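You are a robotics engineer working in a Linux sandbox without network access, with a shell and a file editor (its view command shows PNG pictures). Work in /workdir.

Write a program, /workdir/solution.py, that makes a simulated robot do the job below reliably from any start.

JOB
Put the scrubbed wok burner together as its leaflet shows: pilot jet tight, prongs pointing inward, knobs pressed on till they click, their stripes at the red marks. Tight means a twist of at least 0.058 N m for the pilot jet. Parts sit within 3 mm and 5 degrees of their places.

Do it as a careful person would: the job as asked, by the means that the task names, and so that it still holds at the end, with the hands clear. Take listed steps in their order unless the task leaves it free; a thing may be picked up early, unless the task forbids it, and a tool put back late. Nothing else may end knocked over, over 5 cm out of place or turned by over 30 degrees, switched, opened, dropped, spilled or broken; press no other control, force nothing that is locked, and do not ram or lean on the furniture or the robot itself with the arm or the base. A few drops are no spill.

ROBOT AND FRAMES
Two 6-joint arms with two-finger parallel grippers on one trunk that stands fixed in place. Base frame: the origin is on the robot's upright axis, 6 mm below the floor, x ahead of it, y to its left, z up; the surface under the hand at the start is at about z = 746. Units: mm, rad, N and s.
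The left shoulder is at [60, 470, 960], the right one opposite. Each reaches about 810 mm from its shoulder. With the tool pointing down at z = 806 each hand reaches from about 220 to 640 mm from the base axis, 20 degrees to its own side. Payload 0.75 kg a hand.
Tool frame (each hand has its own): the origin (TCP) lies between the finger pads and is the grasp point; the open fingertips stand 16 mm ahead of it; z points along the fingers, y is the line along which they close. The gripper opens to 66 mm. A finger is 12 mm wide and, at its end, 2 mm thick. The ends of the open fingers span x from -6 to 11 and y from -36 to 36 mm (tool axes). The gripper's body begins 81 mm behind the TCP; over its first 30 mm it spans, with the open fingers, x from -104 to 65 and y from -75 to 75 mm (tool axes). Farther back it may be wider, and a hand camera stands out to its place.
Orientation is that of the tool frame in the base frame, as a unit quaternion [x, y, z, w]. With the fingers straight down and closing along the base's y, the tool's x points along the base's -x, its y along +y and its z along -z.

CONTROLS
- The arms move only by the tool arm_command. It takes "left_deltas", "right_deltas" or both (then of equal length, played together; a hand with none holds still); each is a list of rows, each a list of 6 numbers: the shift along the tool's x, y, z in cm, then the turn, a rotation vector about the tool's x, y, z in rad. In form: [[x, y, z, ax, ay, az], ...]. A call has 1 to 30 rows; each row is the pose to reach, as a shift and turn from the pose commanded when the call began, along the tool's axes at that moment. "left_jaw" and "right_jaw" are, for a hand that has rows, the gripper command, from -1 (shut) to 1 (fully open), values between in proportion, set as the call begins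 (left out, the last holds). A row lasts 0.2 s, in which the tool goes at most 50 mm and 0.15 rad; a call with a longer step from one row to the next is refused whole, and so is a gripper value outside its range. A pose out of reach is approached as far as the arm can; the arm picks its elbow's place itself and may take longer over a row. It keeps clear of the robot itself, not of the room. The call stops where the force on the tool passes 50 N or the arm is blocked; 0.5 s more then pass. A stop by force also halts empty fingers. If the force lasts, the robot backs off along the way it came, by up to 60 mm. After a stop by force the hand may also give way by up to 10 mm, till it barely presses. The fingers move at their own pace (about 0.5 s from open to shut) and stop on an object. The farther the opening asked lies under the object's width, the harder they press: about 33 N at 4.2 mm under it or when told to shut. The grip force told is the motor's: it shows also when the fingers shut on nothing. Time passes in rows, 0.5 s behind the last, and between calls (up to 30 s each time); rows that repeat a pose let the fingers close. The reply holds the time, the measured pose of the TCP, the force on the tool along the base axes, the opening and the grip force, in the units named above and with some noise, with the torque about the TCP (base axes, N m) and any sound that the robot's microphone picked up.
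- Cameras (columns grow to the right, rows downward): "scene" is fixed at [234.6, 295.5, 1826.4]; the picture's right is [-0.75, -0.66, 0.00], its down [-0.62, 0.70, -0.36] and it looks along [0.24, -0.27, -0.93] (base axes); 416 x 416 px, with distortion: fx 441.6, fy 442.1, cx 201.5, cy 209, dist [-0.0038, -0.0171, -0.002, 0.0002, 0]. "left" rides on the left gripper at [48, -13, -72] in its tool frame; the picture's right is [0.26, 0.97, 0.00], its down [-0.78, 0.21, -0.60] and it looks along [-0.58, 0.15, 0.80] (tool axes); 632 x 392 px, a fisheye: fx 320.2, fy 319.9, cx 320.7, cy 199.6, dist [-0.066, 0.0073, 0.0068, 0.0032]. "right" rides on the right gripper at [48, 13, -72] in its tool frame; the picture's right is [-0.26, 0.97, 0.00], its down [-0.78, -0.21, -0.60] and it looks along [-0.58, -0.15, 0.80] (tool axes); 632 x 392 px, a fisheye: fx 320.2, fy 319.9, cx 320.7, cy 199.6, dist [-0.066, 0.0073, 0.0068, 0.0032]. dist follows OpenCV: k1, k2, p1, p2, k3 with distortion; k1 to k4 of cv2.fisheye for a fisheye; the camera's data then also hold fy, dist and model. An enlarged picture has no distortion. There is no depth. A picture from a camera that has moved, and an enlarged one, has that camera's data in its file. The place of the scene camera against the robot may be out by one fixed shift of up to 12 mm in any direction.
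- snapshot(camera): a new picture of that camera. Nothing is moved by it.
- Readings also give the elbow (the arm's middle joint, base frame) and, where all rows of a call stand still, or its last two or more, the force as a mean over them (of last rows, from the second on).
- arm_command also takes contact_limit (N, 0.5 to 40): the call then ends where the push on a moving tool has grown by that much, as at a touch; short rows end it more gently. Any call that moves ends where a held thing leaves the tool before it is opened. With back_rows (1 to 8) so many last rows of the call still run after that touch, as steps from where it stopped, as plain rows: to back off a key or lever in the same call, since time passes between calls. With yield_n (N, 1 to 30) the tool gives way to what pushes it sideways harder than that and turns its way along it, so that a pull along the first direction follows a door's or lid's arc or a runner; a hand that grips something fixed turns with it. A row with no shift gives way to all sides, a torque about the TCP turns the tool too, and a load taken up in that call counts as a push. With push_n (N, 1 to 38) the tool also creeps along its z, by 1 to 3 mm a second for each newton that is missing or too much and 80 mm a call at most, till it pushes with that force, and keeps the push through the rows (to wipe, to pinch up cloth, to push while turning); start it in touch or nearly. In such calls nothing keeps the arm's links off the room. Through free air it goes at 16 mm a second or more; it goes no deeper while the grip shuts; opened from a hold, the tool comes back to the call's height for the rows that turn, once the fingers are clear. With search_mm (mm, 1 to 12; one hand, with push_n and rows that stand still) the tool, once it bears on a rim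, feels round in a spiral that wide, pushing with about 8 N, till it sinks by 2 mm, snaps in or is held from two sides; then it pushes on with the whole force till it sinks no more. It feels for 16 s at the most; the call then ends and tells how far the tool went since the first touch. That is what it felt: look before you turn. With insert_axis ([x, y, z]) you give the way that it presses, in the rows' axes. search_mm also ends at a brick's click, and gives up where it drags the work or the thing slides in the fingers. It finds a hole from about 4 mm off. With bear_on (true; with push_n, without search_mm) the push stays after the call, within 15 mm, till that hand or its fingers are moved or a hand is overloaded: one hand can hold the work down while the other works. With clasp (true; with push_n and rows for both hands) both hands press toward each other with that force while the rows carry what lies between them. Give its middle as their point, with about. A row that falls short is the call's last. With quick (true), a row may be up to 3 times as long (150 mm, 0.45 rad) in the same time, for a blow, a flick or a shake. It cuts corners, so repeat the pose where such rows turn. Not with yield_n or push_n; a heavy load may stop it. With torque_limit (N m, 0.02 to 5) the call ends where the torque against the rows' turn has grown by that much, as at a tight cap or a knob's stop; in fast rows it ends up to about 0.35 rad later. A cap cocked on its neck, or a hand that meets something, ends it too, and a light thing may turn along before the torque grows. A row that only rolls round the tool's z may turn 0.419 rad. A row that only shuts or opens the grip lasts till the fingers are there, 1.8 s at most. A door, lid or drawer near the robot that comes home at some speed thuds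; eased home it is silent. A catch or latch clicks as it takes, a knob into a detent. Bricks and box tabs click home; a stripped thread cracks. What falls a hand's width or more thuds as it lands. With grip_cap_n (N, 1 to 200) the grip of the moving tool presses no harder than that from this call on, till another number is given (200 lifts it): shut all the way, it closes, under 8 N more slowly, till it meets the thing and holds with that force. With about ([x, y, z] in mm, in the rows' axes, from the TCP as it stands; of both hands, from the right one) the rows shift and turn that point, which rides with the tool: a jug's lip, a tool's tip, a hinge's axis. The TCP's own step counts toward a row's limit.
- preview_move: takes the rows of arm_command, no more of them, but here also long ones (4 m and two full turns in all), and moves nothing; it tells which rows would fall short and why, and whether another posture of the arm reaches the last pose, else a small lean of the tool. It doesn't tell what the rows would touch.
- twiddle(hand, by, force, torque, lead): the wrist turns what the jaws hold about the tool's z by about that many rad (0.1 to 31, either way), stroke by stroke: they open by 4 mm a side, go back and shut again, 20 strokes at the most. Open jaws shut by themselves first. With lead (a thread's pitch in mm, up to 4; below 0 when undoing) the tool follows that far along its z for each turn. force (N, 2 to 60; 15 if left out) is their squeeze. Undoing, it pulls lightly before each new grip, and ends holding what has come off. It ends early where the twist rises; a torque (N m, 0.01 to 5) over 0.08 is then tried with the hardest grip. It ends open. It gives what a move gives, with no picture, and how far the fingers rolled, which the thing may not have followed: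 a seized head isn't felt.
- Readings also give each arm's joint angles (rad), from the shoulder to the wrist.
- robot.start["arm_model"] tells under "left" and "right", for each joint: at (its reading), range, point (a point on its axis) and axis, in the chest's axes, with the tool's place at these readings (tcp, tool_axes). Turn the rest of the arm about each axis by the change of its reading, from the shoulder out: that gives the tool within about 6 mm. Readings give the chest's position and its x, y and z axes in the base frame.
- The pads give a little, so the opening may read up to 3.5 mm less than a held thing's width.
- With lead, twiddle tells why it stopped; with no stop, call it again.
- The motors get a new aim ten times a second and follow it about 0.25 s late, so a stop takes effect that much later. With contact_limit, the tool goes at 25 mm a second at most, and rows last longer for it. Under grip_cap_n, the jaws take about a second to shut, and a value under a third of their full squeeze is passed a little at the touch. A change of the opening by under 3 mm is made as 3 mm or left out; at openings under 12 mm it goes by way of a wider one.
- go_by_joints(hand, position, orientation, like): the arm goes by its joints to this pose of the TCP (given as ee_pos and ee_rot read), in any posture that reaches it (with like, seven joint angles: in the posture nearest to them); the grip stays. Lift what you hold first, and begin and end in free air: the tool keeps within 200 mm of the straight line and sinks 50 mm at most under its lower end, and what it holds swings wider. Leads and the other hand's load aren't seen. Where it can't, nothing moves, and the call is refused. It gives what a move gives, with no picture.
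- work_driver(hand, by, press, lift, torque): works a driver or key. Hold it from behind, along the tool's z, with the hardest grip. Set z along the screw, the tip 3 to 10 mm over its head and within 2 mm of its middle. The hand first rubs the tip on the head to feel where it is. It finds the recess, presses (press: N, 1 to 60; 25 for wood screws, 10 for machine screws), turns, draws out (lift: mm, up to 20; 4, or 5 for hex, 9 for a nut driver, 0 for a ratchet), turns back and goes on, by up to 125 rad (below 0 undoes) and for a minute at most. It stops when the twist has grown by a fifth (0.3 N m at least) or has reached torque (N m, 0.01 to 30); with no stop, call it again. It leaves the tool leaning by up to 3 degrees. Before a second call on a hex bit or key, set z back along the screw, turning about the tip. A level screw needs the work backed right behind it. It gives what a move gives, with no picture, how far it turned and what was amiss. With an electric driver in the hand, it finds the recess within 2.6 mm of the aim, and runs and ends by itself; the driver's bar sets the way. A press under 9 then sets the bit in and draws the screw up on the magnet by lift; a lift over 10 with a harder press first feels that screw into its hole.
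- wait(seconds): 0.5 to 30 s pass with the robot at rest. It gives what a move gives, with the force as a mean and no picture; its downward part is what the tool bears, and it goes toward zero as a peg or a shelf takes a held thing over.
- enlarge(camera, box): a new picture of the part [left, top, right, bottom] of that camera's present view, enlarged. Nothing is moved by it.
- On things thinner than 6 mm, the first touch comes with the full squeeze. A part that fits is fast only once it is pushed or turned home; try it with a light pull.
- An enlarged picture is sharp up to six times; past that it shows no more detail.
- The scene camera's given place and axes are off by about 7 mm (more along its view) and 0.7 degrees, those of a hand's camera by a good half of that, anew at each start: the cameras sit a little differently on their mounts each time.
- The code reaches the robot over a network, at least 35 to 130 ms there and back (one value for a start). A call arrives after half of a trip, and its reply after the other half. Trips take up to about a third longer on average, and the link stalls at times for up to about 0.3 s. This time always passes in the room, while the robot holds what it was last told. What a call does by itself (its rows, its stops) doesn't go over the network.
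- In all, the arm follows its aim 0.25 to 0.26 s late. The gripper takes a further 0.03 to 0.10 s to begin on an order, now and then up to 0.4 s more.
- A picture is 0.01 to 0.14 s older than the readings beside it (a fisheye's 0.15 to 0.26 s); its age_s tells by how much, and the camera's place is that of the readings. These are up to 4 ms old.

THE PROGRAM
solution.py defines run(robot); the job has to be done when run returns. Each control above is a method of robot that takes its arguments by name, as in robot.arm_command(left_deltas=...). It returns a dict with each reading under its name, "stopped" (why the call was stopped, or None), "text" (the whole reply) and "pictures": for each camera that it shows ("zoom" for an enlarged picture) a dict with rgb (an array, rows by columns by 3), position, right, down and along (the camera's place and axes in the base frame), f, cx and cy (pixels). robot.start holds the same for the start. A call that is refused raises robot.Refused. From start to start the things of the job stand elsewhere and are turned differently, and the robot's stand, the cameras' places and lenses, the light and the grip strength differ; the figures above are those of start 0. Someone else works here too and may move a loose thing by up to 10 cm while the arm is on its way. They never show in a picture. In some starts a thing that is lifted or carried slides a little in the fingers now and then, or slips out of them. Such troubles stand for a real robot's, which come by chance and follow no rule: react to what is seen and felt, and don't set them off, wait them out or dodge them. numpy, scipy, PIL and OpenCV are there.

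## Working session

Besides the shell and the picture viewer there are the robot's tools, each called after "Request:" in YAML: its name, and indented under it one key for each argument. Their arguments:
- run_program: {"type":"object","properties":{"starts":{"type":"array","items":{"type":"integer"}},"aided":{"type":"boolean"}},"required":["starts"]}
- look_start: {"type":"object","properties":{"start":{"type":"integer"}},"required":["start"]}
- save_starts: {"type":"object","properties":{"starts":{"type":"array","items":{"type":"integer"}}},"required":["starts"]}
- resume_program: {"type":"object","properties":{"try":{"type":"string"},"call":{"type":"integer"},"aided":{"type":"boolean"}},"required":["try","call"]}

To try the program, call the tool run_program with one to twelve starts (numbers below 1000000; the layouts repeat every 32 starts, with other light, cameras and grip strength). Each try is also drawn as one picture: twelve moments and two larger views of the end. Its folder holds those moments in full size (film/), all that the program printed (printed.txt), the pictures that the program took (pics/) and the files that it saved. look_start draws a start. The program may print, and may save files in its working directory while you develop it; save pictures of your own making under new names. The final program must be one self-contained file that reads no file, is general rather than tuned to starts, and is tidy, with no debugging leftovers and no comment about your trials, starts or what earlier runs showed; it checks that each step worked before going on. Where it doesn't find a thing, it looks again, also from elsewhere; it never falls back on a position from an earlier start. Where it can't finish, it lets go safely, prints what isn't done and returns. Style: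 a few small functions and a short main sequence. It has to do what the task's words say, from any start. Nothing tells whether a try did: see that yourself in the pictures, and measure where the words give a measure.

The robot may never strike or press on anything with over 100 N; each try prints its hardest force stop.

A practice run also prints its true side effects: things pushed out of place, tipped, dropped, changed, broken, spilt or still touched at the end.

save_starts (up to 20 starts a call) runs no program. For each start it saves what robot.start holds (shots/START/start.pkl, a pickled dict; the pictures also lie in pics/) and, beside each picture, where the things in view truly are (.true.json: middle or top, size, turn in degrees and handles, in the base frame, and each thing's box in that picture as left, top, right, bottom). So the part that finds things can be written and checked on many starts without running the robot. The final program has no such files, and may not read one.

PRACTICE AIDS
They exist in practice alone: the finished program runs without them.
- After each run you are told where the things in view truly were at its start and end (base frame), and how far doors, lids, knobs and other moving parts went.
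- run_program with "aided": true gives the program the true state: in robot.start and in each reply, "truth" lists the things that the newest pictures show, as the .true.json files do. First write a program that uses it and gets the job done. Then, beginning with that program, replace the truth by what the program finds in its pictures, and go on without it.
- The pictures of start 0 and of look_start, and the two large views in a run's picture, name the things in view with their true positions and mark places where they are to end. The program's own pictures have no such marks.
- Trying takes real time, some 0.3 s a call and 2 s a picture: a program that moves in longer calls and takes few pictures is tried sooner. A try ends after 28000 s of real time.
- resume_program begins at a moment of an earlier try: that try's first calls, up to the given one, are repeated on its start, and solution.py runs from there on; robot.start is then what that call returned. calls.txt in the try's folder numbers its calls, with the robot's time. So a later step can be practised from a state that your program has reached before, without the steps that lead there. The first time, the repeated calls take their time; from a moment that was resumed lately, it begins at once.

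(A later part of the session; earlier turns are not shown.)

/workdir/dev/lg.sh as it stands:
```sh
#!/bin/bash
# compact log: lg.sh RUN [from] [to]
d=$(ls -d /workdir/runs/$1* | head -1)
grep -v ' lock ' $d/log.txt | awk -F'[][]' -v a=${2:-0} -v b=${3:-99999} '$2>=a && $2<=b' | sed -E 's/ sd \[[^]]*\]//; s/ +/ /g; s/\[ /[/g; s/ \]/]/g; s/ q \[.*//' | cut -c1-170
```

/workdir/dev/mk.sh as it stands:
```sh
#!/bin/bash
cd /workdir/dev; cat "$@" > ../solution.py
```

```bash
cd /workdir; cat src/9act.py; cat src/mk.sh src/full.py
```

```text
# ---------------------------------------------------------------- handling a part

def hover(bench, tool, opening, move=None):
    """The pose over a tool pose at which the hand, and what it carries in a move, is above the things around."""
    points = hand_cloud(opening)
    if move:
        points = np.r_[points, apply(inv(move.hold), move.part.kind.shape.cloud(5))]
    return shift(z=bench.terrain(move and move.part).headroom(tool, points, 12)) @ tool


def misfit(part, seat):
    """How far a part is beside and above a seat (mm), and how much it is tilted and turned (degrees)."""
    T, off = inv(seat) @ part.pose, (part.pose - seat)[:3, 3]
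    return np.array([norm(off[:2]), off[2], np.arccos(min(T[2, 2], 1)) / DEG, 0 if part.kind.round else abs(np.arctan2(T[1, 0], T[0, 0])) / DEG])


def sight(bench, move, slide, helped, seat):
    """The score and pose of a held part that may have slid by so many mm; the other hand's camera helps if need be."""
    arm, part = move.arm, move.part
    part.pose, lever = arm.pose() @ inv(move.hold), np.kron(np.eye(2), arm.pose()[:3, :3])
    lever[:3, 3:] = np.cross(lever[3:, 3:], part.middle() - apply(arm.pose(), arm.PAD), axis=0)
    part.spread = lever @ blur(slide, slide / 25) @ lever.T
    score = bench.observe(arm, part, seat)
    if helped or not score > .5:
        part.spread = part.spread + lever @ blur((slide, 0, slide), (0, slide / 25, 0)) @ lever.T
        if bench.watch(move.other, part):
            score = np.fmax(score, bench.observe(move.other, part, seat))
            if seat is None:
                bench.triangulate(part, arm.pose() @ inv(move.hold))
    return np.nan_to_num(score), part.pose


def gauge(bench, move, slide, helped=False, seat=None):
    """Measures how a part sits in the hand; where it does not show as expected, it may have slid much farther."""
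    arm, part = move.arm, move.part
    if arm.opening < .5:
        raise Mishap(f"the {part.kind.name} has slipped out")
    score, pose = sight(bench, move, slide, helped, seat)
    if score < .5 and (again := sight(bench, move, 6, helped, seat))[0] > score + .1:
        score, pose = again
    if score < .35:
        raise Mishap(f"the {part.kind.name} has slipped")
    part.pose, move.hold = pose, inv(pose) @ arm.pose()
    if part.kind is PRONG and norm(twist_of(inv(move.hold) @ move.grip["pose"])[3:]) > 20 * DEG:
        raise Mishap(f"the {part.kind.name} sits askew in the hand")


def runway(bench, move):
    """A step of 20 mm along the freest way by which a gripped part can be drawn inward until the shoulder can lift it."""
    arm, part, terrain = move.arm, move.part, bench.terrain(move.part)

    def bumps(step):
        way = np.array([shift(*k * step) for k in range(15)])
        way = way[:1 + overloaded(arm.solve(way @ arm.pose()), part.kind.weight, 10.3).sum()]
        return (terrain.gap(way @ part.pose, part.kind.shape.cloud(8), terrain.near) < -6).sum()
    return min((apply(turn("z", a * DEG), [*20 * unit(arm.inward(arm.pose())), 0]) for a in (0, 12, -12, 24, -24, 36, -36, 48, -48)), key=bumps)


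def lift(bench, move):
    """Raises a part over its neighbours; as long as the shoulder is too weak for that, the part is drawn inward."""
    arm, part, start, height = move.arm, move.part, move.arm.pose(), 0
    arm.held = part
    if part.kind.weight < 3 or part.middle()[2] > 0 or not overloaded(arm.angles, arm.load, 8.5):
        return arm.reach(hover(bench, shift(z=15) @ start, arm.opening, move))
    step = shift(*runway(bench, move))
    for _ in range(16):
        arm.heave(shift(z=min(height, 15)) @ start)
        before, height = height, (arm.pose() - start)[2, 3]
        if height > 22 and not overloaded(arm.angles, arm.load):
            break
        if height < before + 4 or height > 22:
            start = step @ start


def grasp(bench, arm, tool, grip):
    """Lowers the open hand to a pose and shuts it."""
    arm.reach(hover(bench, tool, grip["opening"]), grip["opening"])
    arm.alight(tool)
    for allowance in (1, 2):
        if (arm.pose() - tool)[2, 3] < -2.2:
            arm.reach(shift(z=10) @ tool)
            arm.alight(shift(z=allowance) @ tool)
    if (arm.pose() - tool)[2, 3] > 6:
        raise Mishap("the fingers met something")
    arm.jaws(0)
    if abs(arm.opening - grip["width"]) > 8 or arm.opening < .5:
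        raise Mishap("the grip missed")


def pick(bench, move):
    """Grips a part, after a last look from close by, and from elsewhere if that shows it poorly."""
    arm, part = move.arm, move.part
    bench.travel(arm, hover(bench, part.pose @ move.hold, 66), opening=66)
    part.spread = part.spread + blur(1, .02)
    if bench.observe(arm, part) < .4:
        if not (bench.watch(arm, part, staying=False) and bench.observe(arm, part) > .45):
            part.pose = None
            raise Mishap(f"the {part.kind.name} is no longer there")
        bench.travel(arm, hover(bench, part.pose @ move.hold, 66))
    grasp(bench, arm, part.pose @ move.hold, move.grip)
    move.hold = inv(part.pose) @ arm.pose()


def entered(part, seat):
    return (misfit(part, seat) < [4 + part.kind.drop / 2, part.kind.drop + part.kind.depth / 2, 20, 20]).all()


def insert(bench, move, offset, helped):
    """Lines a held part up over its goal and lowers it; tells whether it went in."""
    arm, part, kind = move.arm, move.part, move.part.kind
    if misfit(part, move.goal)[1] < kind.depth + 6 + kind.drop:
        arm.reach(move.over(kind.depth + 18 + kind.drop))
    gauge(bench, move, 1.2, helped)
    if misfit(part, move.goal)[2:].max() > 1.5:
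        arm.reach(move.over(misfit(part, move.goal)[1]))
    arm.tare()
    arm.lower(move.over(kind.drop or kind.depth + 2.5, *offset), move.foot())
    if not kind.drop and arm.feel(move.goal[2, 3] + kind.depth - 5, move.foot(), 4):
        arm.lower(move.over(-3), move.foot(), within=None, push=2.5)
    arm.ease()
    gauge(bench, move, 1.2, helped, move.goal if kind.round and not kind.drop and entered(part, move.goal) else None)
    return entered(part, shift(z=2.5 * (kind is CROWN)) @ move.goal)


def carry(bench, move):
    """Takes a gripped part to its goal."""
    arm, part, kind = move.arm, move.part, move.part.kind
    lift(bench, move)
    gauge(bench, move, 2)
    if move.last and kind.round:
        move.adapt(bench)
    bench.travel(arm, shift(z=20) @ hover(bench, move.over(0), arm.opening, move))
    gauge(bench, move, 1.5)
    arm.reach(hover(bench, move.over(0), arm.opening, move))
    arm.clicks = 0
    if move.last or kind is PRONG:
        offsets = np.array([(.8, 0), (.8, 0), (.2, 0), (2, 0), (.8, 1.5), (.8, -1.5), (-1, 0)]) + [.8 * (kind is PRONG), 0]
        if not any(insert(bench, move, offset, k > 1 or kind is PRONG) for k, offset in enumerate(offsets)):
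            raise Mishap(f"the {kind.name} does not go in")
    else:
        arm.alight(move.over(-10), within=None, push=2.5)


def settle(move):
    """Sets a gripped part straight in its seat; a knob is then pressed, harder and harder, until it clicks."""
    arm, part = move.arm, move.part
    _, above, *skew = misfit(part, move.goal)
    if max(skew) > 1.7 and not (part.kind.round and arm.held):
        arm.nudge(arm.solve(move.over(above)), rest=1)
        arm.alight(move.over(part.kind.drop - 2), point=move.foot(), within=None, push=2.5)
    if part.kind is KNOB and not part.fast:
        for force in range(6, 39, 4):
            if not arm.clicks:
                arm.press(move.foot(), force)
        part.fast = arm.clicks > 0
        arm.ease()


def let_go(bench, arm):
    """Opens the fingers a little and raises them clear; the arm slackens first, unless a ring is to drop over its collar."""
    dropping, arm.held = arm.held and arm.held.kind.drop, None
    if not dropping:
        arm.follow(arm.angles, rest=0)
    arm.jaws(arm.opening + (6 if dropping else 10))
    arm.reach(hover(bench, arm.pose(), arm.opening))


def perform(bench, move):
    """Makes a move. A part that is nearly there is only set straight, and one that can hardly be held is only drawn nearer."""
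    arm, part = move.arm, move.part
    pick(bench, move)
    if entered(part, move.goal):
        arm.tare()
    elif move.grip["penalty"] > 10 and part.middle()[2] < 0:
        move.rest, move.last = shift(*arm.drag(3 * runway(bench, move))) @ part.pose, False
    else:
        carry(bench, move)
    if move.last or part.kind is PRONG:
        settle(move)
    part.pose, part.spread = move.rest, blur(1.5, .04)
    let_go(bench, arm)


def tighten(bench, part, seat):
    """Screws the pilot jet down with a light grip until it stops, and then with the hardest until that has twice slipped on it."""
    arm, tools = strokes(bench, part, seat)
    bench.travel(arm, hover(bench, tools[0], 30), opening=30)
    arm.alight(tools[0])
    part.pose, stalls = seat, 0
    before = bench.facets(arm, part)
    for _ in range(45):
        path = arm.solve(tools)
        arm.follow(path[0], rest=0)
        arm.jaws(0, 200 if stalls else 10)
        if abs(arm.opening - 13) > 5:
            break
        arm.follow(*path[1:], pace=45)
        arm.jaws(30)
        arm.follow(*path[-2::-1], pace=45)
        now = bench.facets(arm, part)
        before, stalls = now, stalls + 1 if abs(np.angle(now / before)) < .5 else 0
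        if stalls == 3:
            break
    part.fast = stalls == 3
    arm.jaws(30)
    arm.reach(hover(bench, arm.pose(), 30))


def draw_near(bench):
    """Slides the burner a little on its board, by a near socket, where a far socket is at the very end of the arms' reach."""
    for arm, socket, pull in zip(bench.arms, SOCKETS[:1:-1], pulls(bench)):
        if pull.any() and np.isfinite(costs := options([arm], SOCKET, socket, bench.terrain())[0]).any():
            grip = SOCKET.grips[costs.argmin()]
            bench.travel(arm, hover(bench, socket @ grip["pose"], 66), opening=66)
            grasp(bench, arm, socket @ grip["pose"], grip)
            bench.restand(shift(*-arm.drag(pull)))
            let_go(bench, arm)
            bench.travel(arm, viewpoint(arm, DECK, 0, 15, 0, 270), opening=66)
            bench.keep_up(arm.snapshot(), bench.backdrop(), 0)


# ---------------------------------------------------------------- the job

STEPS = [(JET, STUD @ shift(z=4.5)), (INNER, ORIGIN), (CROWN, shift(z=32.8)), (RING, ORIGIN), (FLAME, shift(z=26)), (GUARD, ORIGIN),
         *[(PRONG, T) for T in SOCKETS], *[(KNOB, T @ shift(z=3.8)) for T in SHAFTS]]


def seated(part, seat):
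    return (misfit(part, seat) < [2.8, 3, 2.2 if part.kind is PRONG else 3.2, 4]).all()


def inspect(bench, part, seat):
    """Takes a close look with the nearer hand at where a part is thought to be, and around there; tells whether it is found."""
    arm = min(bench.arms, key=lambda arm: norm(arm.inward(part.pose)))
    for _ in range(2):
        rocking = np.r_[3 * part.pose[:3, 0], .06 * part.pose[:3, 1]] * (part.kind is PRONG)
        part.spread = part.spread + blur((2, 2, .5), .01) + np.outer(rocking, rocking)
        if bench.watch(arm, part) and bench.observe(arm, part, seat) > .45:
            return True
        if not bench.find(part, arm, [arm.snapshot()], .58):
            break
    part.pose = None
    return False


def locate(bench, part, seat):
    """Makes sure where a part is: where it was last seen, else anywhere on the table, else about its seat."""
    for stage in range(5):
        if stage % 2:
            bench.survey(thorough=stage > 1)
        elif stage:
            part.pose, part.spread = seat, blur(5, .12)
        if part.pose is not None and inspect(bench, part, seat):
            return
    raise Mishap(f"the {part.kind.name} is not to be found")


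def deliver(bench, part, seat):
    """Moves a part one stage toward its seat; tells whether it is then seen to be in it."""
    locate(bench, part, seat)
    if seated(part, seat) and (part.fast or part.kind is JET):
        return True
    move = plan(bench, part, seat) or make_way(bench, part)
    if not move:
        raise Mishap(f"the {part.kind.name} is out of reach")
    perform(bench, move)
    return bench.observe(move.arm, move.part, move.rest) > .45 and seated(part, seat) and part.kind is not PRONG


def set_aside(bench, arm):
    """Sets down what a hand holds: where it is, or from over the burner on a free patch of the table."""
    part, shape, terrain = arm.held, arm.held.kind.shape, bench.terrain(arm.held)
    if norm(part.middle()[:2]) < 150 + shape.radius and part.middle()[2] > 0:
        hanging = shift(*-part.middle()[:2], 10 - apply(part.pose, shape.cloud(5))[:, 2].min()) @ arm.pose()
        tools = np.concatenate([T @ spins(12) @ hanging for T in free_places(shape.radius, terrain) or [shift(-260)]])
        arm.follow(arm.raised(arm.angles, 50), pace=10)
        cost = strain(arm.solve(tools)) + np.minimum(terrain.crowding(tools, 66), 50) + norm(tools[:, :3, 3] - part.middle(), axis=1) / 200
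        bench.travel(arm, shift(z=40) @ tools[cost.argmin()])
    part.spread = blur(4, .15)
    arm.alight(shift(z=TABLE_TOP - part.middle()[2]) @ arm.pose(), within=10, push=2.5)


def recover(bench):
    """Empties both hands and raises them clear."""
    for arm in bench.arms:
        with suppress(Mishap):
            if arm.held:
                arm.held.fallen = True
                if arm.opening > 1.5:
                    set_aside(bench, arm)
        with suppress(Mishap):
            let_go(bench, arm)


def install(bench, kind, seat):
    """Puts a part in its seat, starting over after a mishap."""
    loose = [part for part in bench.parts if part.kind is kind and part.seat is None]
    easiest = cheapest(plan(bench, part, seat) for part in loose if part.pose is not None and len(loose) > 1)
    part = easiest.part if easiest else loose[0]
    for _ in range(14):
        try:
            draw_near(bench)
            if deliver(bench, part, seat):
                if kind is JET:
                    tighten(bench, part, seat)
                if part.fast:
                    part.seat = seat
                    return
        except Mishap:
            if sum(arm.stops for arm in bench.arms) > 3:
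                raise
            recover(bench)
    raise Mishap(f"the {kind.name} cannot be put in")


def prepare(bench):
    for arm in bench.arms:
        arm.jump(np.array([-.6 * arm.side, 0, 1.75, 0, 1.39, 0]))
        arm.follow(np.array([1.2 * arm.side, -.35, 2.05, 0, 1.44, 0]), pace=45, opening=66)
    bench.find_burner()
    bench.survey(thorough=False)
    for arm in bench.arms:
        bench.calibrate(arm)
        bench.park(arm)
    if any(part.pose is None for part in bench.parts):
        bench.survey(thorough=True)


def review(bench):
    """Looks once more at the loose parts on top, which a knock may have shifted, and sets them right."""
    for part in bench.parts[::-1]:
        if part.kind in (CROWN, FLAME, PRONG):
            seat, part.seat = part.seat, None
            install(bench, part.kind, seat)


def assemble(bench):
    prepare(bench)
    for kind, seat in STEPS:
        install(bench, kind, seat)
    review(bench)


def run(robot):
    bench = Bench(robot)
    try:
        assemble(bench)
    except (Mishap, robot.Refused) as trouble:
        recover(bench)
        print(f"Stopped because {trouble}. Not in place:", ", ".join(part.kind.name for part in bench.parts if part.seat is None))
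    for arm in bench.arms:
        with suppress(Mishap):
            bench.park(arm, .6)
#!/bin/bash
cd /workdir/src
cat 1geo.py 2parts.py 3vis.py 4kin.py 5arm.py 6see.py 7plan.py 8bench.py $(ls 9*.py 2>/dev/null) > /tmp/core.py
cat /tmp/core.py "$@" > ../solution.py
def main(robot):
    global install,prepare
    _i,_p=install,prepare
    def install(b,kind,seat): say('STEP',kind.name);_i(b,kind,seat);keep(b)
    def prepare(b): _p(b);keep(b)
    _run(robot)
```

```bash
cd /workdir; cat src/dbg.py; cat dev/util.py; cat dev/br.py; cat dev/lq.sh; cat dev/ed.py; ls runs | tail -15
```

```text
import pickle,time as _t,traceback,os
np.set_printoptions(suppress=True,linewidth=220,precision=1)
_L=open('log.txt','w');_N=[0,0];_T0=_t.time();_B=[];_truth={};_TT={}
def say(*a): print('[%d]'%_N[0],*a,file=_L,flush=True)
class _R:
    def __init__(s,r): s.r=r;s.start=r.start;s.Refused=r.Refused
    def __getattr__(s,n):
        def f(**k):
            if _t.time()-_T0>_LIM[1]: raise Cut
            t=_t.time();x=getattr(s.r,n)(**k);_N[0]+=1;_TT[n]=_TT.get(n,0)+_t.time()-t
            if n in('snapshot','enlarge'):
                if x.get('truth'): _truth['t']=x['truth'];_world(x['truth'])
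            else:
                ex=[l for l in x['text'].split('\n') if not l.startswith(('time','left_','right_','chest','truth','stops so')) and 'joints allow' not in l]
                if ex or x['stopped']: say('!!',x['stopped'],ex)
            return x
        return f
def _draw(pic,things,others):
    I=(255*(pic.rgb/255.)**.7).astype('u1')
    for th,ot in zip(things,others):
        o=Outline(pic,[th],ot)
        if not len(o.points): continue
        pl,st=o.peaks(o.points,3);now=pic.project(o.points)
        good=(st*np.exp(-(pl-(now*o.normal).sum(1)[:,None])**2/4.5)).max(1)
        for p,g in zip(now,good): cv2.circle(I,tuple(int(v) for v in p*16),10,(0,255,0) if g>.4 else (255,0,255),-1,cv2.LINE_AA,4)
    cv2.putText(I,str(_N[0]),(4,20),0,.7,(255,255,0),2);cv2.imwrite('o%04d.jpg'%_N[0],I[...,::-1])
def _tw(T): return twist_of(T)*[1,1,1,57.3,57.3,57.3]
_KINDS={id(k.shape):k for k in (JET,INNER,CROWN,RING,FLAME,GUARD,PRONG,KNOB)}
def _tr(kind,T):
    if 'W' not in _truth: return ''
    c=[(apply(_truth['W'],t['centre'])-apply(T,kind.shape.middle),t['tilt']) for t in _truth.get('t',[]) if t['name']==kind.name]
    return 'truth%s t%d'%min(c,key=lambda x:norm(x[0])) if c else ''
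_track=track
def track(picture,shape,T,spread,others,doubt):
    r=_track(picture,shape,T,spread,others,doubt);k=_KINDS[id(shape)];m=apply(T,shape.middle)
    say('  track',k.name,'%.2f'%r[0],'moved',_tw(about(-m,r[1]@inv(T))),'sd',np.sqrt(np.diag(r[2]))*[1,1,1,57,57,57],'at',r[1][:3,3],'t%.1f'%np.degrees(np.arccos(min(1,r[1][2,2]))),_tr(k,r[1]))
    _draw(picture,[(shape,r[1]),(BODY,ORIGIN)],[others,[(shape,r[1]),*others[1:]]])
    nm=lambda L:[(_KINDS[id(s)].name,P) for s,P in L if id(s) in _KINDS]
    pickle.dump(dict(png=cv2.imencode('.png',picture.rgb)[1],pose=picture.pose,focus=picture.focus,centre=picture.centre,fisheye=picture.fisheye,masks=[P for _,P in picture.masks],op=[a.opening for a in _B[0].arms],kind=k.name,T=T,spread=spread,others=nm(others),doubt=doubt,result=r),open('t%04d.pkl'%_N[0],'wb'))
    return r
_fit=fit
def fit(pictures,things,*a,**k):
    r=_fit(pictures,things,*a,**k)
    if things[0][0] is BODY and len(a)==5 and norm(twist_of(r[0])*[1,1,0,0,0,100])>1.5: say('  SLID %.2f'%r[1],_tw(r[0]))
    if things[0][0] is BODY and len(a)==4: say('  lock %.2f'%r[1],_tw(about(-a[1],r[0])),'sd',np.sqrt(np.diag(r[2]))[:3])
    return r
_search=search
def search(picture,kind,ray,terrain,others,*a):
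    r=_search(picture,kind,ray,terrain,others,*a)
    if r[1] is None: say('  search',kind.name,'none');return r
    say('  search',kind.name,'%.2f'%r[0],r[1][:3,3],'t%.0f'%np.degrees(np.arccos(min(1,r[1][2,2]))),_tr(kind,r[1]));_draw(picture,[(kind.shape,r[1])],[others]);return r
def _wrap(owner,name,before=None,after=None):
    f=owner[name] if isinstance(owner,dict) else getattr(owner,name)
    def g(*a,**k):
        if before: say(name,*before(*a,**k))
        n=_N[0];r=f(*a,**k)
        if after: say(' ',name,'n=%d'%(_N[0]-n),*after(r,*a,**k))
        return r
    owner.__setitem__(name,g) if isinstance(owner,dict) else setattr(owner,name,g)
def _mv(b,m,*a):
    return (m.part.kind.name,m.arm.name,'slant %.0f'%np.degrees(np.arccos(-m.hold[2,2])),'up' if m.hold[2,0]>0 else 'down','w',m.grip['width'],'op',m.arm.opening,'cost %.1f'%m.cost,'last' if m.last else 'stand',m.goal[:3,3],'time',m.arm.reply['time'],'real %.0f'%(_t.time()-_T0))
_wrap(globals(),'pick',_mv);_wrap(globals(),'carry',_mv);_wrap(Arm,'drag',None,lambda r,s,w:(w,r,s.reply[s.name+'_wrist_force']));_wrap(Bench,'facets',None,lambda r,*a:('%.0f'%(np.degrees(np.angle(r))/6),[t['yaw'] for t in _truth.get('t',[]) if 'jet' in t['name']]))
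_wrap(Arm,'lower',None,lambda r,s,goal,point=Arm.PAD,*a,**k:(r,'F %.1f/%.1f'%(s.support,s.idle),apply(s.pose(),point)-apply(goal,point),_tw(s.pose()@inv(goal))[3:],'q',np.array2string(s.angles,precision=2)))
_wrap(Arm,'feel',None,lambda r,s,floor,point,*a,**k:(r,'F %.1f'%(s.support-s.idle),apply(s.pose(),point)))
_wrap(Arm,'press',None,lambda r,s,point,f:(f,'F',s.reply[s.name+'_wrist_force'],'%.1f'%(s.support-s.idle),apply(s.pose(),point)))
_wrap(globals(),'insert',None,lambda r,b,m,*a:(r,misfit(m.part,m.goal)))
_wrap(globals(),'seated',None,lambda r,p,seat:(r,misfit(p,seat)))
_wrap(Arm,'jaws',None,lambda r,s,o,*a,**k:(o,s.opening,s.reply[s.name+'_grasp_force']))
_wrap(Bench,'triangulate',None,lambda r,b,p,g:(p.pose[:3,3],'t%.1f'%np.degrees(np.arccos(min(1,p.pose[2,2]))),_tr(p.kind,p.pose)))
def _cal(r,b,s):
    d=np.array([_tw(A@s.pose(q)@s.mount@B) for q,A,B,_ in s.sightings]);return (s.name,len(d),'rms',np.array2string(np.sqrt((d*d).mean(0)),precision=2),s.errors[:6]*57.3,s.errors[6:12],s.errors[12:]*57.3,'mount',s.mount[:3,3])
_wrap(Bench,'calibrate',None,_cal)
_send=Arm.send;_S=[]
def _snd(s,aims,*a,**k):
    try: _send(s,aims,*a,**k)
    finally: _S.append(dict(n=_N[0],arm=s.name,aim=s.aim,q=s.angles,way=s.way,lead=s.lead(s.angles),load=s.load,t=s.reply['time'],pose=s.pose(),F=s.reply[s.name+'_wrist_force'],M=s.reply[s.name+'_ft_torque'],op=s.opening,g=s.reply[s.name+'_grasp_force'],by=[f.name for f in traceback.extract_stack()[-6:-1]]))
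Arm.send=_snd
_mi=Mishap.__init__
_LIM=[7,4200]
class Cut(BaseException): pass
def _minit(s,*a):
    say('MISHAP',*a);_mi(s,*a);_LIM[0]-=1
    if _B: keep(_B[0])
    if _LIM[0]<=0: raise Cut
Mishap.__init__=_minit
_bi=Bench.__init__
def _binit(s,r): _B.append(s);_bi(s,r)
Bench.__init__=_binit
def keep(b):
    pickle.dump(dict(W=_truth.get('W'),scene=b.scene.mount,board=b.board,arms=[{k:v for k,v in a.__dict__.items() if k not in('robot','hands','lens','held','latest')} for a in b.arms],held=[a.held and b.parts.index(a.held) for a in b.arms],parts=[(p.pose,p.spread,p.seat,p.fast) for p in b.parts],n=_N[0]),open('k%04d.pkl'%_N[0],'wb'));say('KEPT')
def restore(robot,run,n):
    import glob
    d=sorted(glob.glob('/workdir/runs/%s*'%run))[0];k=pickle.load(open(d+'/k%04d.pkl'%n,'rb'));robot.start=pickle.load(open(d+'/start.pkl','rb'));pickle.dump(robot.start,open('start.pkl','wb'))
    b=Bench(robot);b.scene.mount=k['scene'];_N[0]=n;b.board=k.get('board',ORIGIN)
    if k['W'] is not None: _truth['W']=k['W']
    for a,x,h in zip(b.arms,k['arms'],k.get('held',[None]*2)): a.__dict__.update(x);a.held=None if h is None else b.parts[h]
    b.stand=b.arms[0].base@inv(b.arms[0].shoulder)
    for p,x in zip(b.parts,k['parts']): p.pose,p.spread,p.seat,p.fast=x
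    return b
def _world(L):
    t=[t for t in L if 'body' in t['name']]
    if t: t=t[0];_truth['W']=inv(shift(*t['centre'][:2],t['foot_top_z'][0]+45)@turn('z',(t['yaw']+90)*DEG)@shift(17.5))
_run=run
def run(robot):
    _world(robot.start.get('truth',[]))
    pickle.dump(robot.start,open('start.pkl','wb'))
    try: main(_R(robot))
    except Cut: print('CUT')
    except Exception as e: say('CRASH',traceback.format_exc());print('CRASH',repr(e)[:80]);keep(_B[0])
    finally: pickle.dump(_S,open('sends.pkl','wb'));print('real %.0f s'%(_t.time()-_T0))
import sys,pickle,glob,time
sys.path.insert(0,'/tmp');sys.path.insert(1,'/workdir/dev')
from core import *
from ld import mont
np.set_printoptions(suppress=True,linewidth=200,precision=2)
def draw(pic,outl,scale=1,gamma=.7):
    I=(255*(pic.rgb/255.)**gamma).astype('u1')
    if scale!=1: I=cv2.resize(I,None,fx=scale,fy=scale,interpolation=cv2.INTER_CUBIC)
    for o in outl:
        if not len(o.points): continue
        pl,st=o.peaks(o.points,3);now=pic.project(o.points)
        good=(st*np.exp(-(pl-(now*o.normal).sum(1)[:,None])**2/4.5)).max(1)
        for p,g in zip(now,good): cv2.circle(I,tuple(int(v) for v in ((p+.5)*scale-.5)*16),12,(0,255,0) if g>.4 else (255,0,255),-1,cv2.LINE_AA,4)
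    return I
import json
def world(s):
    t=[t for t in json.load(open(f'/workdir/shots/{s}/pics/000_scene.true.json'))['things'] if 'body' in t['name']][0]
    return inv(shift(*t['centre'][:2],t['foot_top_z'][0]+45)@turn('z',(t['yaw']+90)*DEG)@shift(17.5))
def tload(run,n):
    d=pickle.load(open(sorted(glob.glob('/workdir/runs/%s*'%run))[0]+'/t%04d.pkl'%n,'rb'))
    P=d['pose'];data=dict(rgb=cv2.imdecode(d['png'],1),position=P[:3,3],right=P[:3,0],down=P[:3,1],along=P[:3,2],f=d['focus'][0],fy=d['focus'][1],cx=d['centre'][0]+.5,cy=d['centre'][1]+.5)
    if d['fisheye'] is not None: data.update(model='fisheye',dist=d['fisheye'])
    p=Picture(data);sh=[s for o in d['op'] for s in (fingertips(round(o)),knuckles(round(o)),PALM)];p.masks=list(zip(sh,d['masks']));return p,d
def crop(p,shape,T,scale,gamma=.5,dots=True,pad=15):
    o=Outline(p,[(shape,T)]);I=draw(p,[o] if dots else [],scale,gamma);px=p.project(apply(T,shape.quads.reshape(-1,3)))
    a,b=np.maximum(px.min(0)-pad,0).astype(int)*scale,(px.max(0)+pad).astype(int)*scale;return I[a[1]:b[1],a[0]:b[0]]
def sheet(L,fn,cols):
    H=max(i.shape[0] for i in L);W=max(i.shape[1] for i in L);L=[np.pad(i,((0,H-i.shape[0]),(0,W-i.shape[1]),(0,0))) for i in L]
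    while len(L)%cols: L.append(L[0]*0)
    cv2.imwrite(fn,np.vstack([np.hstack(L[i:i+cols]) for i in range(0,len(L),cols)])[...,::-1])
import re
KINDS={k.name:k for k in (JET,INNER,CROWN,RING,FLAME,GUARD,PRONG,KNOB)}
def tracks(runs,kind,lo=.5):
    """(run,n,picture,d,true middle,true tilt)"""
    for run in runs:
        for l in open(sorted(glob.glob('/workdir/runs/%s*'%run))[0]+'/log.txt'):
            m=re.match(r'\[(\d+)\] +track %s (\S+) .*truth\[(.*)\] t(\d+)'%kind.name,l)
            if m and float(m[2])>lo:
                off=np.array(m[3].split(),float)
                if norm(off)<9:
                    p,d=tload(run,int(m[1]));d['others']=[(BODY,ORIGIN),*SURROUNDINGS,*[(KINDS[k].shape,T) for k,T in d['others']]]
                    yield run,int(m[1]),p,d,apply(d['result'][1],kind.shape.middle)+off,int(m[4])
import sys,re,glob,os
AB={'pilot jet':'J','inner burner':'I','flame crown':'C','burner ring':'R','flame ring':'F','wind guard':'G','wok prong':'P','gas knob':'K'}
for pat in sys.argv[1:]:
  for d in sorted(glob.glob('/workdir/runs/%s'%(pat if '_' in pat else pat+'*')),key=lambda d:int(d.split('start')[1])):
    o=[];nf=0
    for l in open(d+'/log.txt'):
        m=re.match(r'\[(\d+)\] +(.*)',l)
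        if not m: continue
        n,l=m[1],m[2]
        if l.startswith('facets'): nf+=1;continue
        if nf and not l.startswith(('jaws','lock','SLID')): o.append('T%d'%(nf-1));nf=0
        if l.startswith('STEP'): o.append('|%s@%s'%(AB[l[5:]],n))
        elif m:=re.match(r'pick (\w+ \w+) (\w)\w+ slant (\d+) (\w)\w+ w (\d+).*(last|stand)',l): o.append(m[2].upper()+m[3]+m[4]+({'4':'#' if 'ring' in m[1] else '','55':'=','40':'#','36':'='}.get(m[5],''))+('>' if m[6]=='stand' else ''))
        elif l.startswith('insert n'): o[-1]+='+' if 'True' in l else '-'
        elif l.startswith('MISHAP'): o.append('!%s@%s'%('_'.join(l.split()[-2:]),n))
        elif l.startswith('drag'): o.append('drag')
        elif l.startswith('CRASH'): o.append('CRASH')
        elif l.startswith('!!'):
            if 'snap' in l: o[-1]+='*'
            else: o.append('!!'+re.sub(r"\W+",'_',l[3:].replace('None',''))[:30])
        elif l.startswith('search') and o: o[-1]+='?'
    print(os.path.basename(d)[9:]+':',' '.join(o),'end@'+n)
#!/bin/bash
/workdir/dev/lg.sh "$@" | grep -v 'KEPT\|SLID' | sed -E 's/moved \[[^]]*\] //; s/track \w+ \w+/T/; s/search \w+ \w+/S/; s/ n=[0-9]+//; s/triangulate/TRI/' | cut -c1-80
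import os,re
os.chdir('/workdir/src')
def sub(fn,a,b,cnt=1):
    s=open(fn).read();assert a in s,(fn,a);open(fn,'w').write(s.replace(a,b,cnt))
def put(fn,name,code):
    """replace def/class `name` (first match) by code"""
    s=open(fn).read();m=re.search(r'^( *)(def|class) %s\b'%name,s,re.M);assert m,(fn,name)
    e=re.compile(r'\n+(?= {0,%d}\S)|\n*\Z'%len(m[1])).search(s,m.end())
    code=code.strip('\n')
    open(fn,'w').write(s[:m.start()]+code+s[e.start() if code else e.end():])
040_start17
040_start18
040_start24
040_start27
040_start9
041_start15
041_start19
041_start21
041_start22
041_start23
041_start25
041_start26
041_start28
041_start30
041_start9
```

```bash
cd /workdir; ls runs/041_start30 | head -20; ls runs/041_start30/pics | head -100 | tr '\n' ' '; cat tmp/mont.py; dev/lq.sh 041_start30 315 420 | head -70
```

```text
calls.txt
film
film.png
k0056.pkl
k0260.pkl
k0321.pkl
k0395.pkl
k0505.pkl
k0603.pkl
k0687.pkl
k0761.pkl
k0859.pkl
log.txt
o0014.jpg
o0015.jpg
o0016.jpg
o0017.jpg
o0018.jpg
o0019.jpg
o0020.jpg
000_left.json 000_left.png 000_right.json 000_right.png 000_scene.json 000_scene.png 006_zoom.json 006_zoom.png 007_zoom.json 007_zoom.png 009_zoom.json 009_zoom.png 010_zoom.json 010_zoom.png 011_zoom.json 011_zoom.png 012_zoom.json 012_zoom.png 013_zoom.json 013_zoom.png 014_zoom.json 014_zoom.png 015_zoom.json 015_zoom.png 016_zoom.json 016_zoom.png 017_zoom.json 017_zoom.png 018_zoom.json 018_zoom.png 019_zoom.json 019_zoom.png 020_zoom.json 020_zoom.png 022_zoom.json 022_zoom.png 023_zoom.json 023_zoom.png 024_zoom.json 024_zoom.png 027_left.json 027_left.png 028_zoom.json 028_zoom.png 030_left.json 030_left.png 031_zoom.json 031_zoom.png 034_left.json 034_left.png 035_zoom.json 035_zoom.png 037_left.json 037_left.png 038_zoom.json 038_zoom.png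 041_left.json 041_left.png 042_zoom.json 042_zoom.png 049_right.json 049_right.png 050_zoom.json 050_zoom.png 052_right.json 052_right.png 053_zoom.json 053_zoom.png 056_right.json 056_right.png 057_zoom.json 057_zoom.png 059_right.json 059_right.png 060_zoom.json 060_zoom.png 063_right.json 063_right.png 064_zoom.json 064_zoom.png 071_zoom.json 071_zoom.png 075_right.json 075_right.png 092_right.json 092_right.png 097_right.json 097_right.png 109_right.json 109_right.png 134_right.json 134_right.png 137_zoom.json 137_zoom.png 143_left.json 143_left.png 154_left.json 154_left.png 159_left.json 159_left.png import sys
from PIL import Image
def mont(files,out,cols=3,scale=1):
    ims=[Image.open(f).convert('RGB') for f in files]
    if scale!=1: ims=[i.resize((int(i.width*scale),int(i.height*scale)),Image.LANCZOS) for i in ims]
    w=max(i.width for i in ims);h=max(i.height for i in ims)
    rows=(len(ims)+cols-1)//cols
    W=Image.new('RGB',(w*cols,h*rows))
    for k,i in enumerate(ims): W.paste(i,((k%cols)*w,(k//cols)*h))
    W.save(out)
if __name__=='__main__':
    mont(sys.argv[4:],sys.argv[1],int(sys.argv[2]),float(sys.argv[3]))
[315] lower False F 1.0/1.0 [0.9 -0.3 0.6] [-0. 0.1 -0.1]
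[317] jaws 0 41.4 33.1
[317] carry inner burner left slant 46 up w 42 op 41.4 cost 2.6 last [-0. 0. 0.]
[319] T 0.63 at [-261.8 -81.1 -46.2] t2.1 truth[0.6 0.4 -0.8] t1
[320] !! stopped in row 4 (left hand): the held thing left the tool; the command
[321] MISHAP the left arm was stopped
[323] jaws 10.0 9.9 0.0
[326] jaws 76.0 66.0 0.1
[332] T 0.06 at [-236.3 -88.5 29.2] t5.4 truth[-61.5 4.6 -88.1] t82
[334] S 0.42 [-280.4 -83.3 -40.2] t77 truth[1.2 -1.3 -3.4] t82
[335] S 0.28 [-202. -230. -42.7] t64 truth[-114.4 147.4 -5.2] t82
[336] S 0.41 [169.9 -182.9 -24.5] t89 truth[-468.5 120.6 -14.7] t82
[337] S 0.21 [-168.1 -118.5 20.2] t112 truth[-111.8 36.1 -51.9] t82
[338] S 0.35 [-97.3 49.1 45.5] t150 truth[-194.1 -124.3 -67.2] t82
[339] S 0.34 [-363.4 -115.3 83.] t93 truth[71.7 51.8 -121.] t82
[349] S 0.23 [-170.4 -214.6 -42.4] t65 truth[-124.6 150.2 -5.] t82
[350] S 0.13 [-203.7 34.4 -1.8] t60 truth[-112.3 -116.6 -47.1] t82
[351] S 0.40 [19.2 -596.5 -15.7] t129 truth[-317.4 498.7 -10.7] t82
[352] S 0.46 [-83.8 -78.7 20.5] t90 truth[-228.9 -17.7 -59.6] t82
[353] S 0.29 [40.7 -57.1 14.3] t61 truth[-351.2 -12.3 -62.8] t82
[354] S 0.31 [-87. 82.5 14.7] t66 truth[-222.8 -150.3 -61.8] t82
[358] T 0.26 at [-3.3 11.1 -4.8] t2.3 truth[-295.2 -92.5 -54.2] t82
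[360] S 0.32 [-46.2 -194.3 8.4] t117 truth[-263.3 126.2 -38.4] t82
[361] S none
[362] S none
[363] S none
[364] S 0.15 [-80.4 -151.4 -36.5] t32 truth[-222.9 78.5 -19.6] t82
[365] S 0.27 [-32.4 -150.9 -25.6] t87 truth[-265.6 48.7 -14.4] t82
[373] S 0.22 [-172. -258.3 -12.4] t145 truth[-124.9 164.6 -10.3] t82
[374] S 0.14 [-203.7 35.8 -0.6] t62 truth[-112.5 -117.4 -47.9] t82
[375] S 0.45 [-83.8 -78.7 20.5] t90 truth[-228.9 -17.7 -59.6] t82
[376] S 0.60 [19.1 -596.5 -15.7] t129 truth[-317.3 498.7 -10.8] t82
[377] S none
[378] S 0.31 [-87.5 82.6 14.9] t66 truth[-222.5 -150.5 -61.9] t82
[381] T 0.39 at [6.1 -606.8 -20.6] t112.6 truth[-304.2 506.1 -10.7] t82
[383] S 0.03 [-23.2 -491.7 -48.9] t30 truth[-273.9 419.5 -7.4] t82
[384] S 0.12 [64.6 -409.6 -48.3] t33 truth[-362.6 316.4 -7.4] t82
[388] T 0.30 at [-9.3 -12.2 -3.6] t5.6 truth[-290.6 -68.7 -55.3] t82
[390] S 0.28 [-36.4 -213.6 -29.8] t6 truth[-262. 133.3 -29.1] t82
[391] S 0.20 [-93.6 -47.8 42.1] t174 truth[-205.3 -36.7 -61.2] t82
[392] S 0.20 [-84.7 43.9 35.5] t114 truth[-202.1 -140.2 -66.5] t82
[393] S none
[394] S 0.16 [-48.3 -170.4 -35.8] t36 truth[-247.9 99.6 -19.4] t82
[395] S 0.36 [-45.3 15.4 45.6] t144 truth[-243.7 -104.7 -68.5] t82
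[395] MISHAP the inner burner is not to be found
[397] jaws 76.0 66.0 0.0
[400] jaws 76.0 66.0 0.0
[411] S 0.21 [-172.7 -250.1 -18.7] t120 truth[-123.7 150.5 -10.4] t82
[412] S 0.13 [-203.9 25.2 -0.6] t61 truth[-112.2 -107.5 -48.] t82
[413] S 0.46 [-83.7 -78.8 20.4] t90 truth[-228.9 -17.7 -59.5] t82
[414] S 0.61 [19.2 -596.5 -15.7] t129 truth[-317.5 498.7 -10.7] t82
[415] S none
[416] S 0.34 [-87.5 81.6 14.2] t64 truth[-223.2 -150.6 -61.9] t82
[419] T 0.06 at [18.7 -596.8 -16.4] t126.8 truth[-317.2 498.6 -10.7] t82
```

```bash
cd /workdir; P=runs/041_start30/pics; python3 tmp/mont.py tmp/a.png 4 1 $P/010_zoom.png $P/011_zoom.png $P/012_zoom.png $P/013_zoom.png $P/345_zoom.png $P/346_zoom.png $P/347_zoom.png $P/348_zoom.png
```

```text
Traceback (most recent call last):
  File "/workdir/tmp/mont.py", line 12, in <module>
    mont(sys.argv[4:],sys.argv[1],int(sys.argv[2]),float(sys.argv[3]))
    ~~~~^^^^^^^^^^^^^^^^^^^^^^^^^^^^^^^^^^^^^^^^^^^^^^^^^^^^^^^^^^^^^^
  File "/workdir/tmp/mont.py", line 4, in mont
    ims=[Image.open(f).convert('RGB') for f in files]
         ~~~~~~~~~~^^^
FileNotFoundError: [Errno 2] No such file or directory: 'runs/041_start30/pics/345_zoom.png'
```

View /workdir/tmp/a.png

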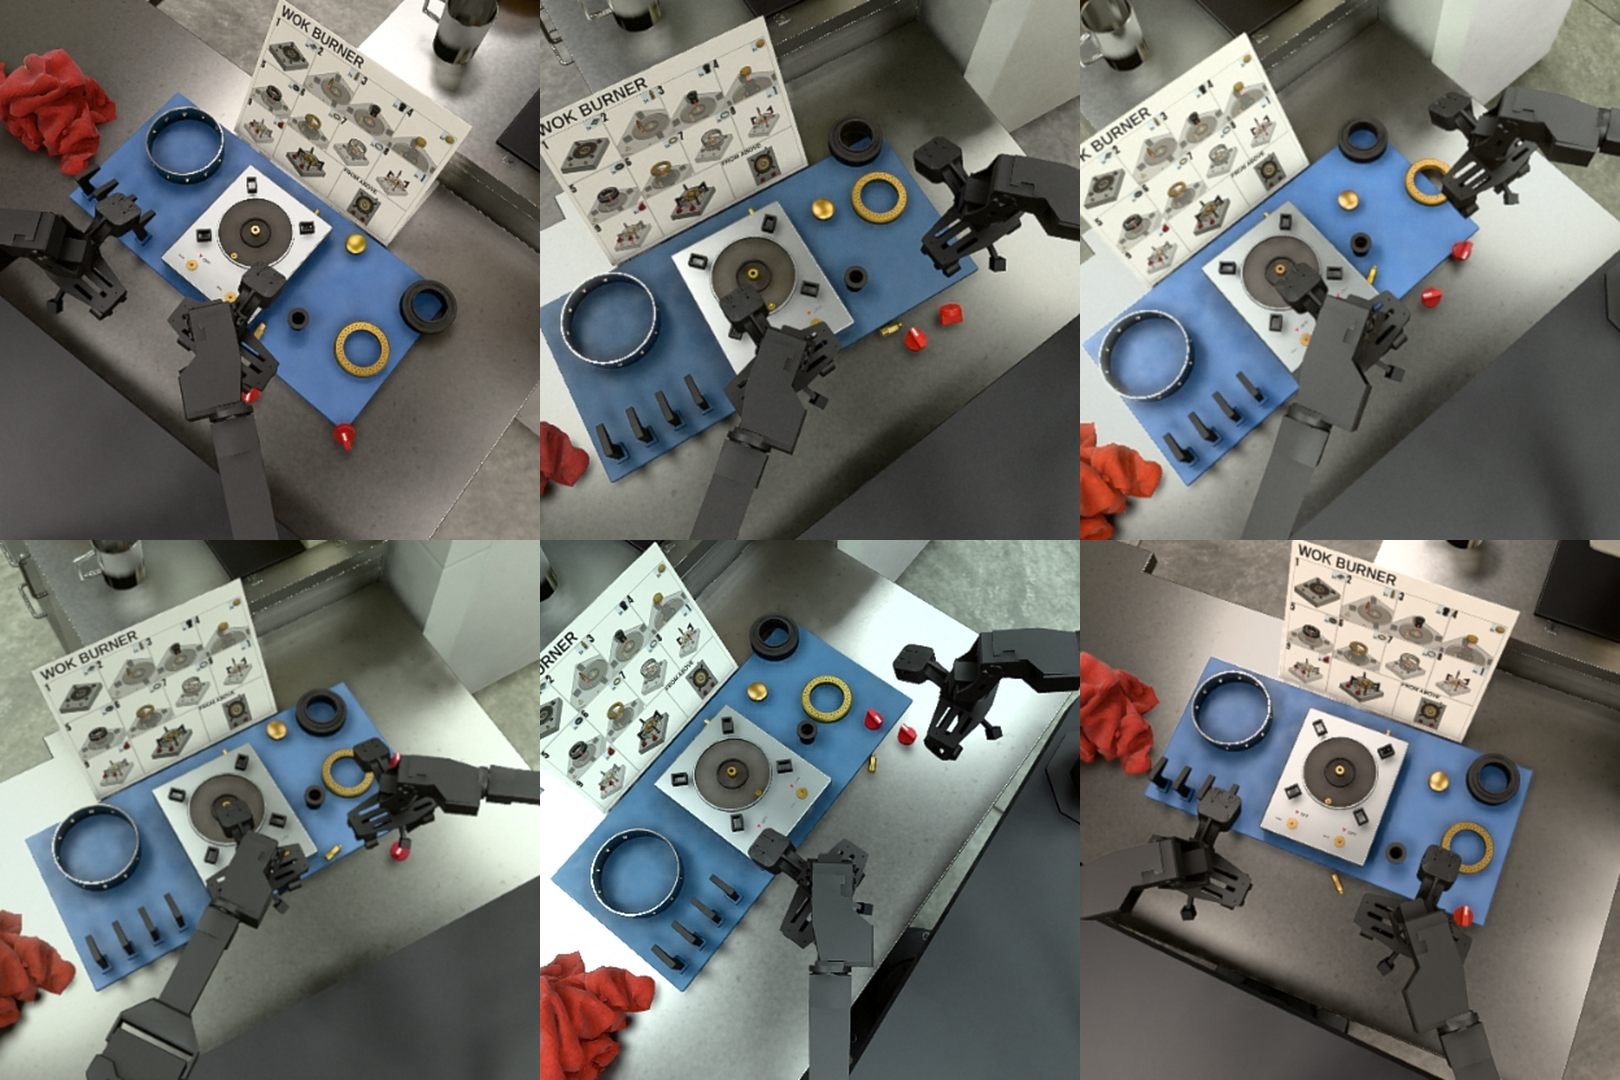

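```bash
cd /workdir; ls runs/041_start30/pics | grep png | tr '\n' ' ' | cut -c1-3000; sed -n 340,350p runs/041_start30/calls.txt | cut -c1-160
```

```text
000_left.png 000_right.png 000_scene.png 006_zoom.png 007_zoom.png 009_zoom.png 010_zoom.png 011_zoom.png 012_zoom.png 013_zoom.png 014_zoom.png 015_zoom.png 016_zoom.png 017_zoom.png 018_zoom.png 019_zoom.png 020_zoom.png 022_zoom.png 023_zoom.png 024_zoom.png 027_left.png 028_zoom.png 030_left.png 031_zoom.png 034_left.png 035_zoom.png 037_left.png 038_zoom.png 041_left.png 042_zoom.png 049_right.png 050_zoom.png 052_right.png 053_zoom.png 056_right.png 057_zoom.png 059_right.png 060_zoom.png 063_right.png 064_zoom.png 071_zoom.png 075_right.png 092_right.png 097_right.png 109_right.png 134_right.png 137_zoom.png 143_left.png 154_left.png 159_left.png 161_left.png 173_left.png 177_left.png 189_left.png 196_left.png 203_left.png 210_left.png 216_left.png 223_left.png 230_left.png 237_left.png 243_left.png 250_left.png 256_left.png 263_left.png 270_left.png 276_left.png 283_left.png 289_left.png 296_left.png 303_zoom.png 306_right.png 317_right.png 320_right.png 331_right.png 335_zoom.png 340_left.png 360_left.png 373_zoom.png 374_right.png 375_zoom.png 376_zoom.png 377_zoom.png 378_zoom.png 379_zoom.png 381_zoom.png 386_zoom.png 387_zoom.png 388_zoom.png 389_zoom.png 390_zoom.png 391_zoom.png 392_zoom.png 393_zoom.png 394_zoom.png 395_zoom.png 396_zoom.png 400_zoom.png 401_left.png 402_zoom.png 403_zoom.png 404_zoom.png 406_zoom.png 407_zoom.png 408_zoom.png 411_zoom.png 412_zoom.png 413_zoom.png 414_zoom.png 415_zoom.png 416_zoom.png 417_zoom.png 418_zoom.png 419_zoom.png 420_zoom.png 421_zoom.png 424_zoom.png 425_right.png 426_zoom.png 427_zoom.png 432_zoom.png 433_left.png 434_zoom.png 435_zoom.png 436_zoom.png 437_zoom.png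 438_zoom.png 439_zoom.png 450_zoom.png 451_zoom.png 452_zoom.png 453_zoom.png 454_zoom.png 455_zoom.png 456_zoom.png 457_zoom.png 458_zoom.png 460_zoom.png 461_zoom.png 464_zoom.png 465_right.png 466_zoom.png 467_zoom.png 468_zoom.png 469_zoom.png 470_zoom.png 471_zoom.png 475_zoom.png 476_left.png 477_zoom.png 478_zoom.png 479_zoom.png 480_zoom.png 481_zoom.png 482_zoom.png 488_zoom.png 489_zoom.png 490_zoom.png 491_zoom.png 492_zoom.png 493_zoom.png 494_zoom.png 495_zoom.png 496_zoom.png 497_zoom.png 498_zoom.png 501_right.png 502_zoom.png 503_zoom.png 504_zoom.png 505_zoom.png 506_zoom.png 507_zoom.png 512_right.png 513_zoom.png 514_zoom.png 515_zoom.png 516_zoom.png 517_zoom.png 518_zoom.png 524_left.png 525_zoom.png 526_zoom.png 527_zoom.png 528_zoom.png 529_zoom.png 534_left.png 535_zoom.png 536_zoom.png 537_zoom.png 538_zoom.png 539_zoom.png 540_zoom.png 546_zoom.png 547_left.png 548_zoom.png 549_zoom.png 550_zoom.png 551_zoom.png 552_zoom.png 553_zoom.png 564_zoom.png 565_zoom.png 566_zoom.png 567_zoom.png 568_zoom.png 569_zoom.png 570_zoom.png 571_zoom.png 572_zoom.png 573_zoom.png 574_zoom.png 578_zoom.png 579_left.png 580_zoom.png 581_zoom.png 583_zoom.png 584_zoom.png 585_zoom.png 586_zoom.png 589_zoom.png 590_zoom.png 591_zoom.png 592_zoom.png 593_zoom.png 594_zoom.png 595_zoom.png 596_zoom.png 597_zoom.png 59
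340 548.6 s arm_command
341 549.6 s arm_command
342 554.3 s arm_command
343 555.3 s arm_command
344 555.4 s enlarge
345 555.6 s enlarge
346 555.7 s enlarge
347 555.8 s enlarge
348 555.9 s enlarge
349 556.3 s enlarge
350 557.1 s enlarge
```

```bash
cd /workdir; P=runs/041_start30/pics; python3 tmp/mont.py tmp/b.png 4 1 $P/011_zoom.png $P/012_zoom.png $P/013_zoom.png $P/014_zoom.png $P/387_zoom.png $P/388_zoom.png $P/389_zoom.png $P/390_zoom.png
```

```text
(no output)
```

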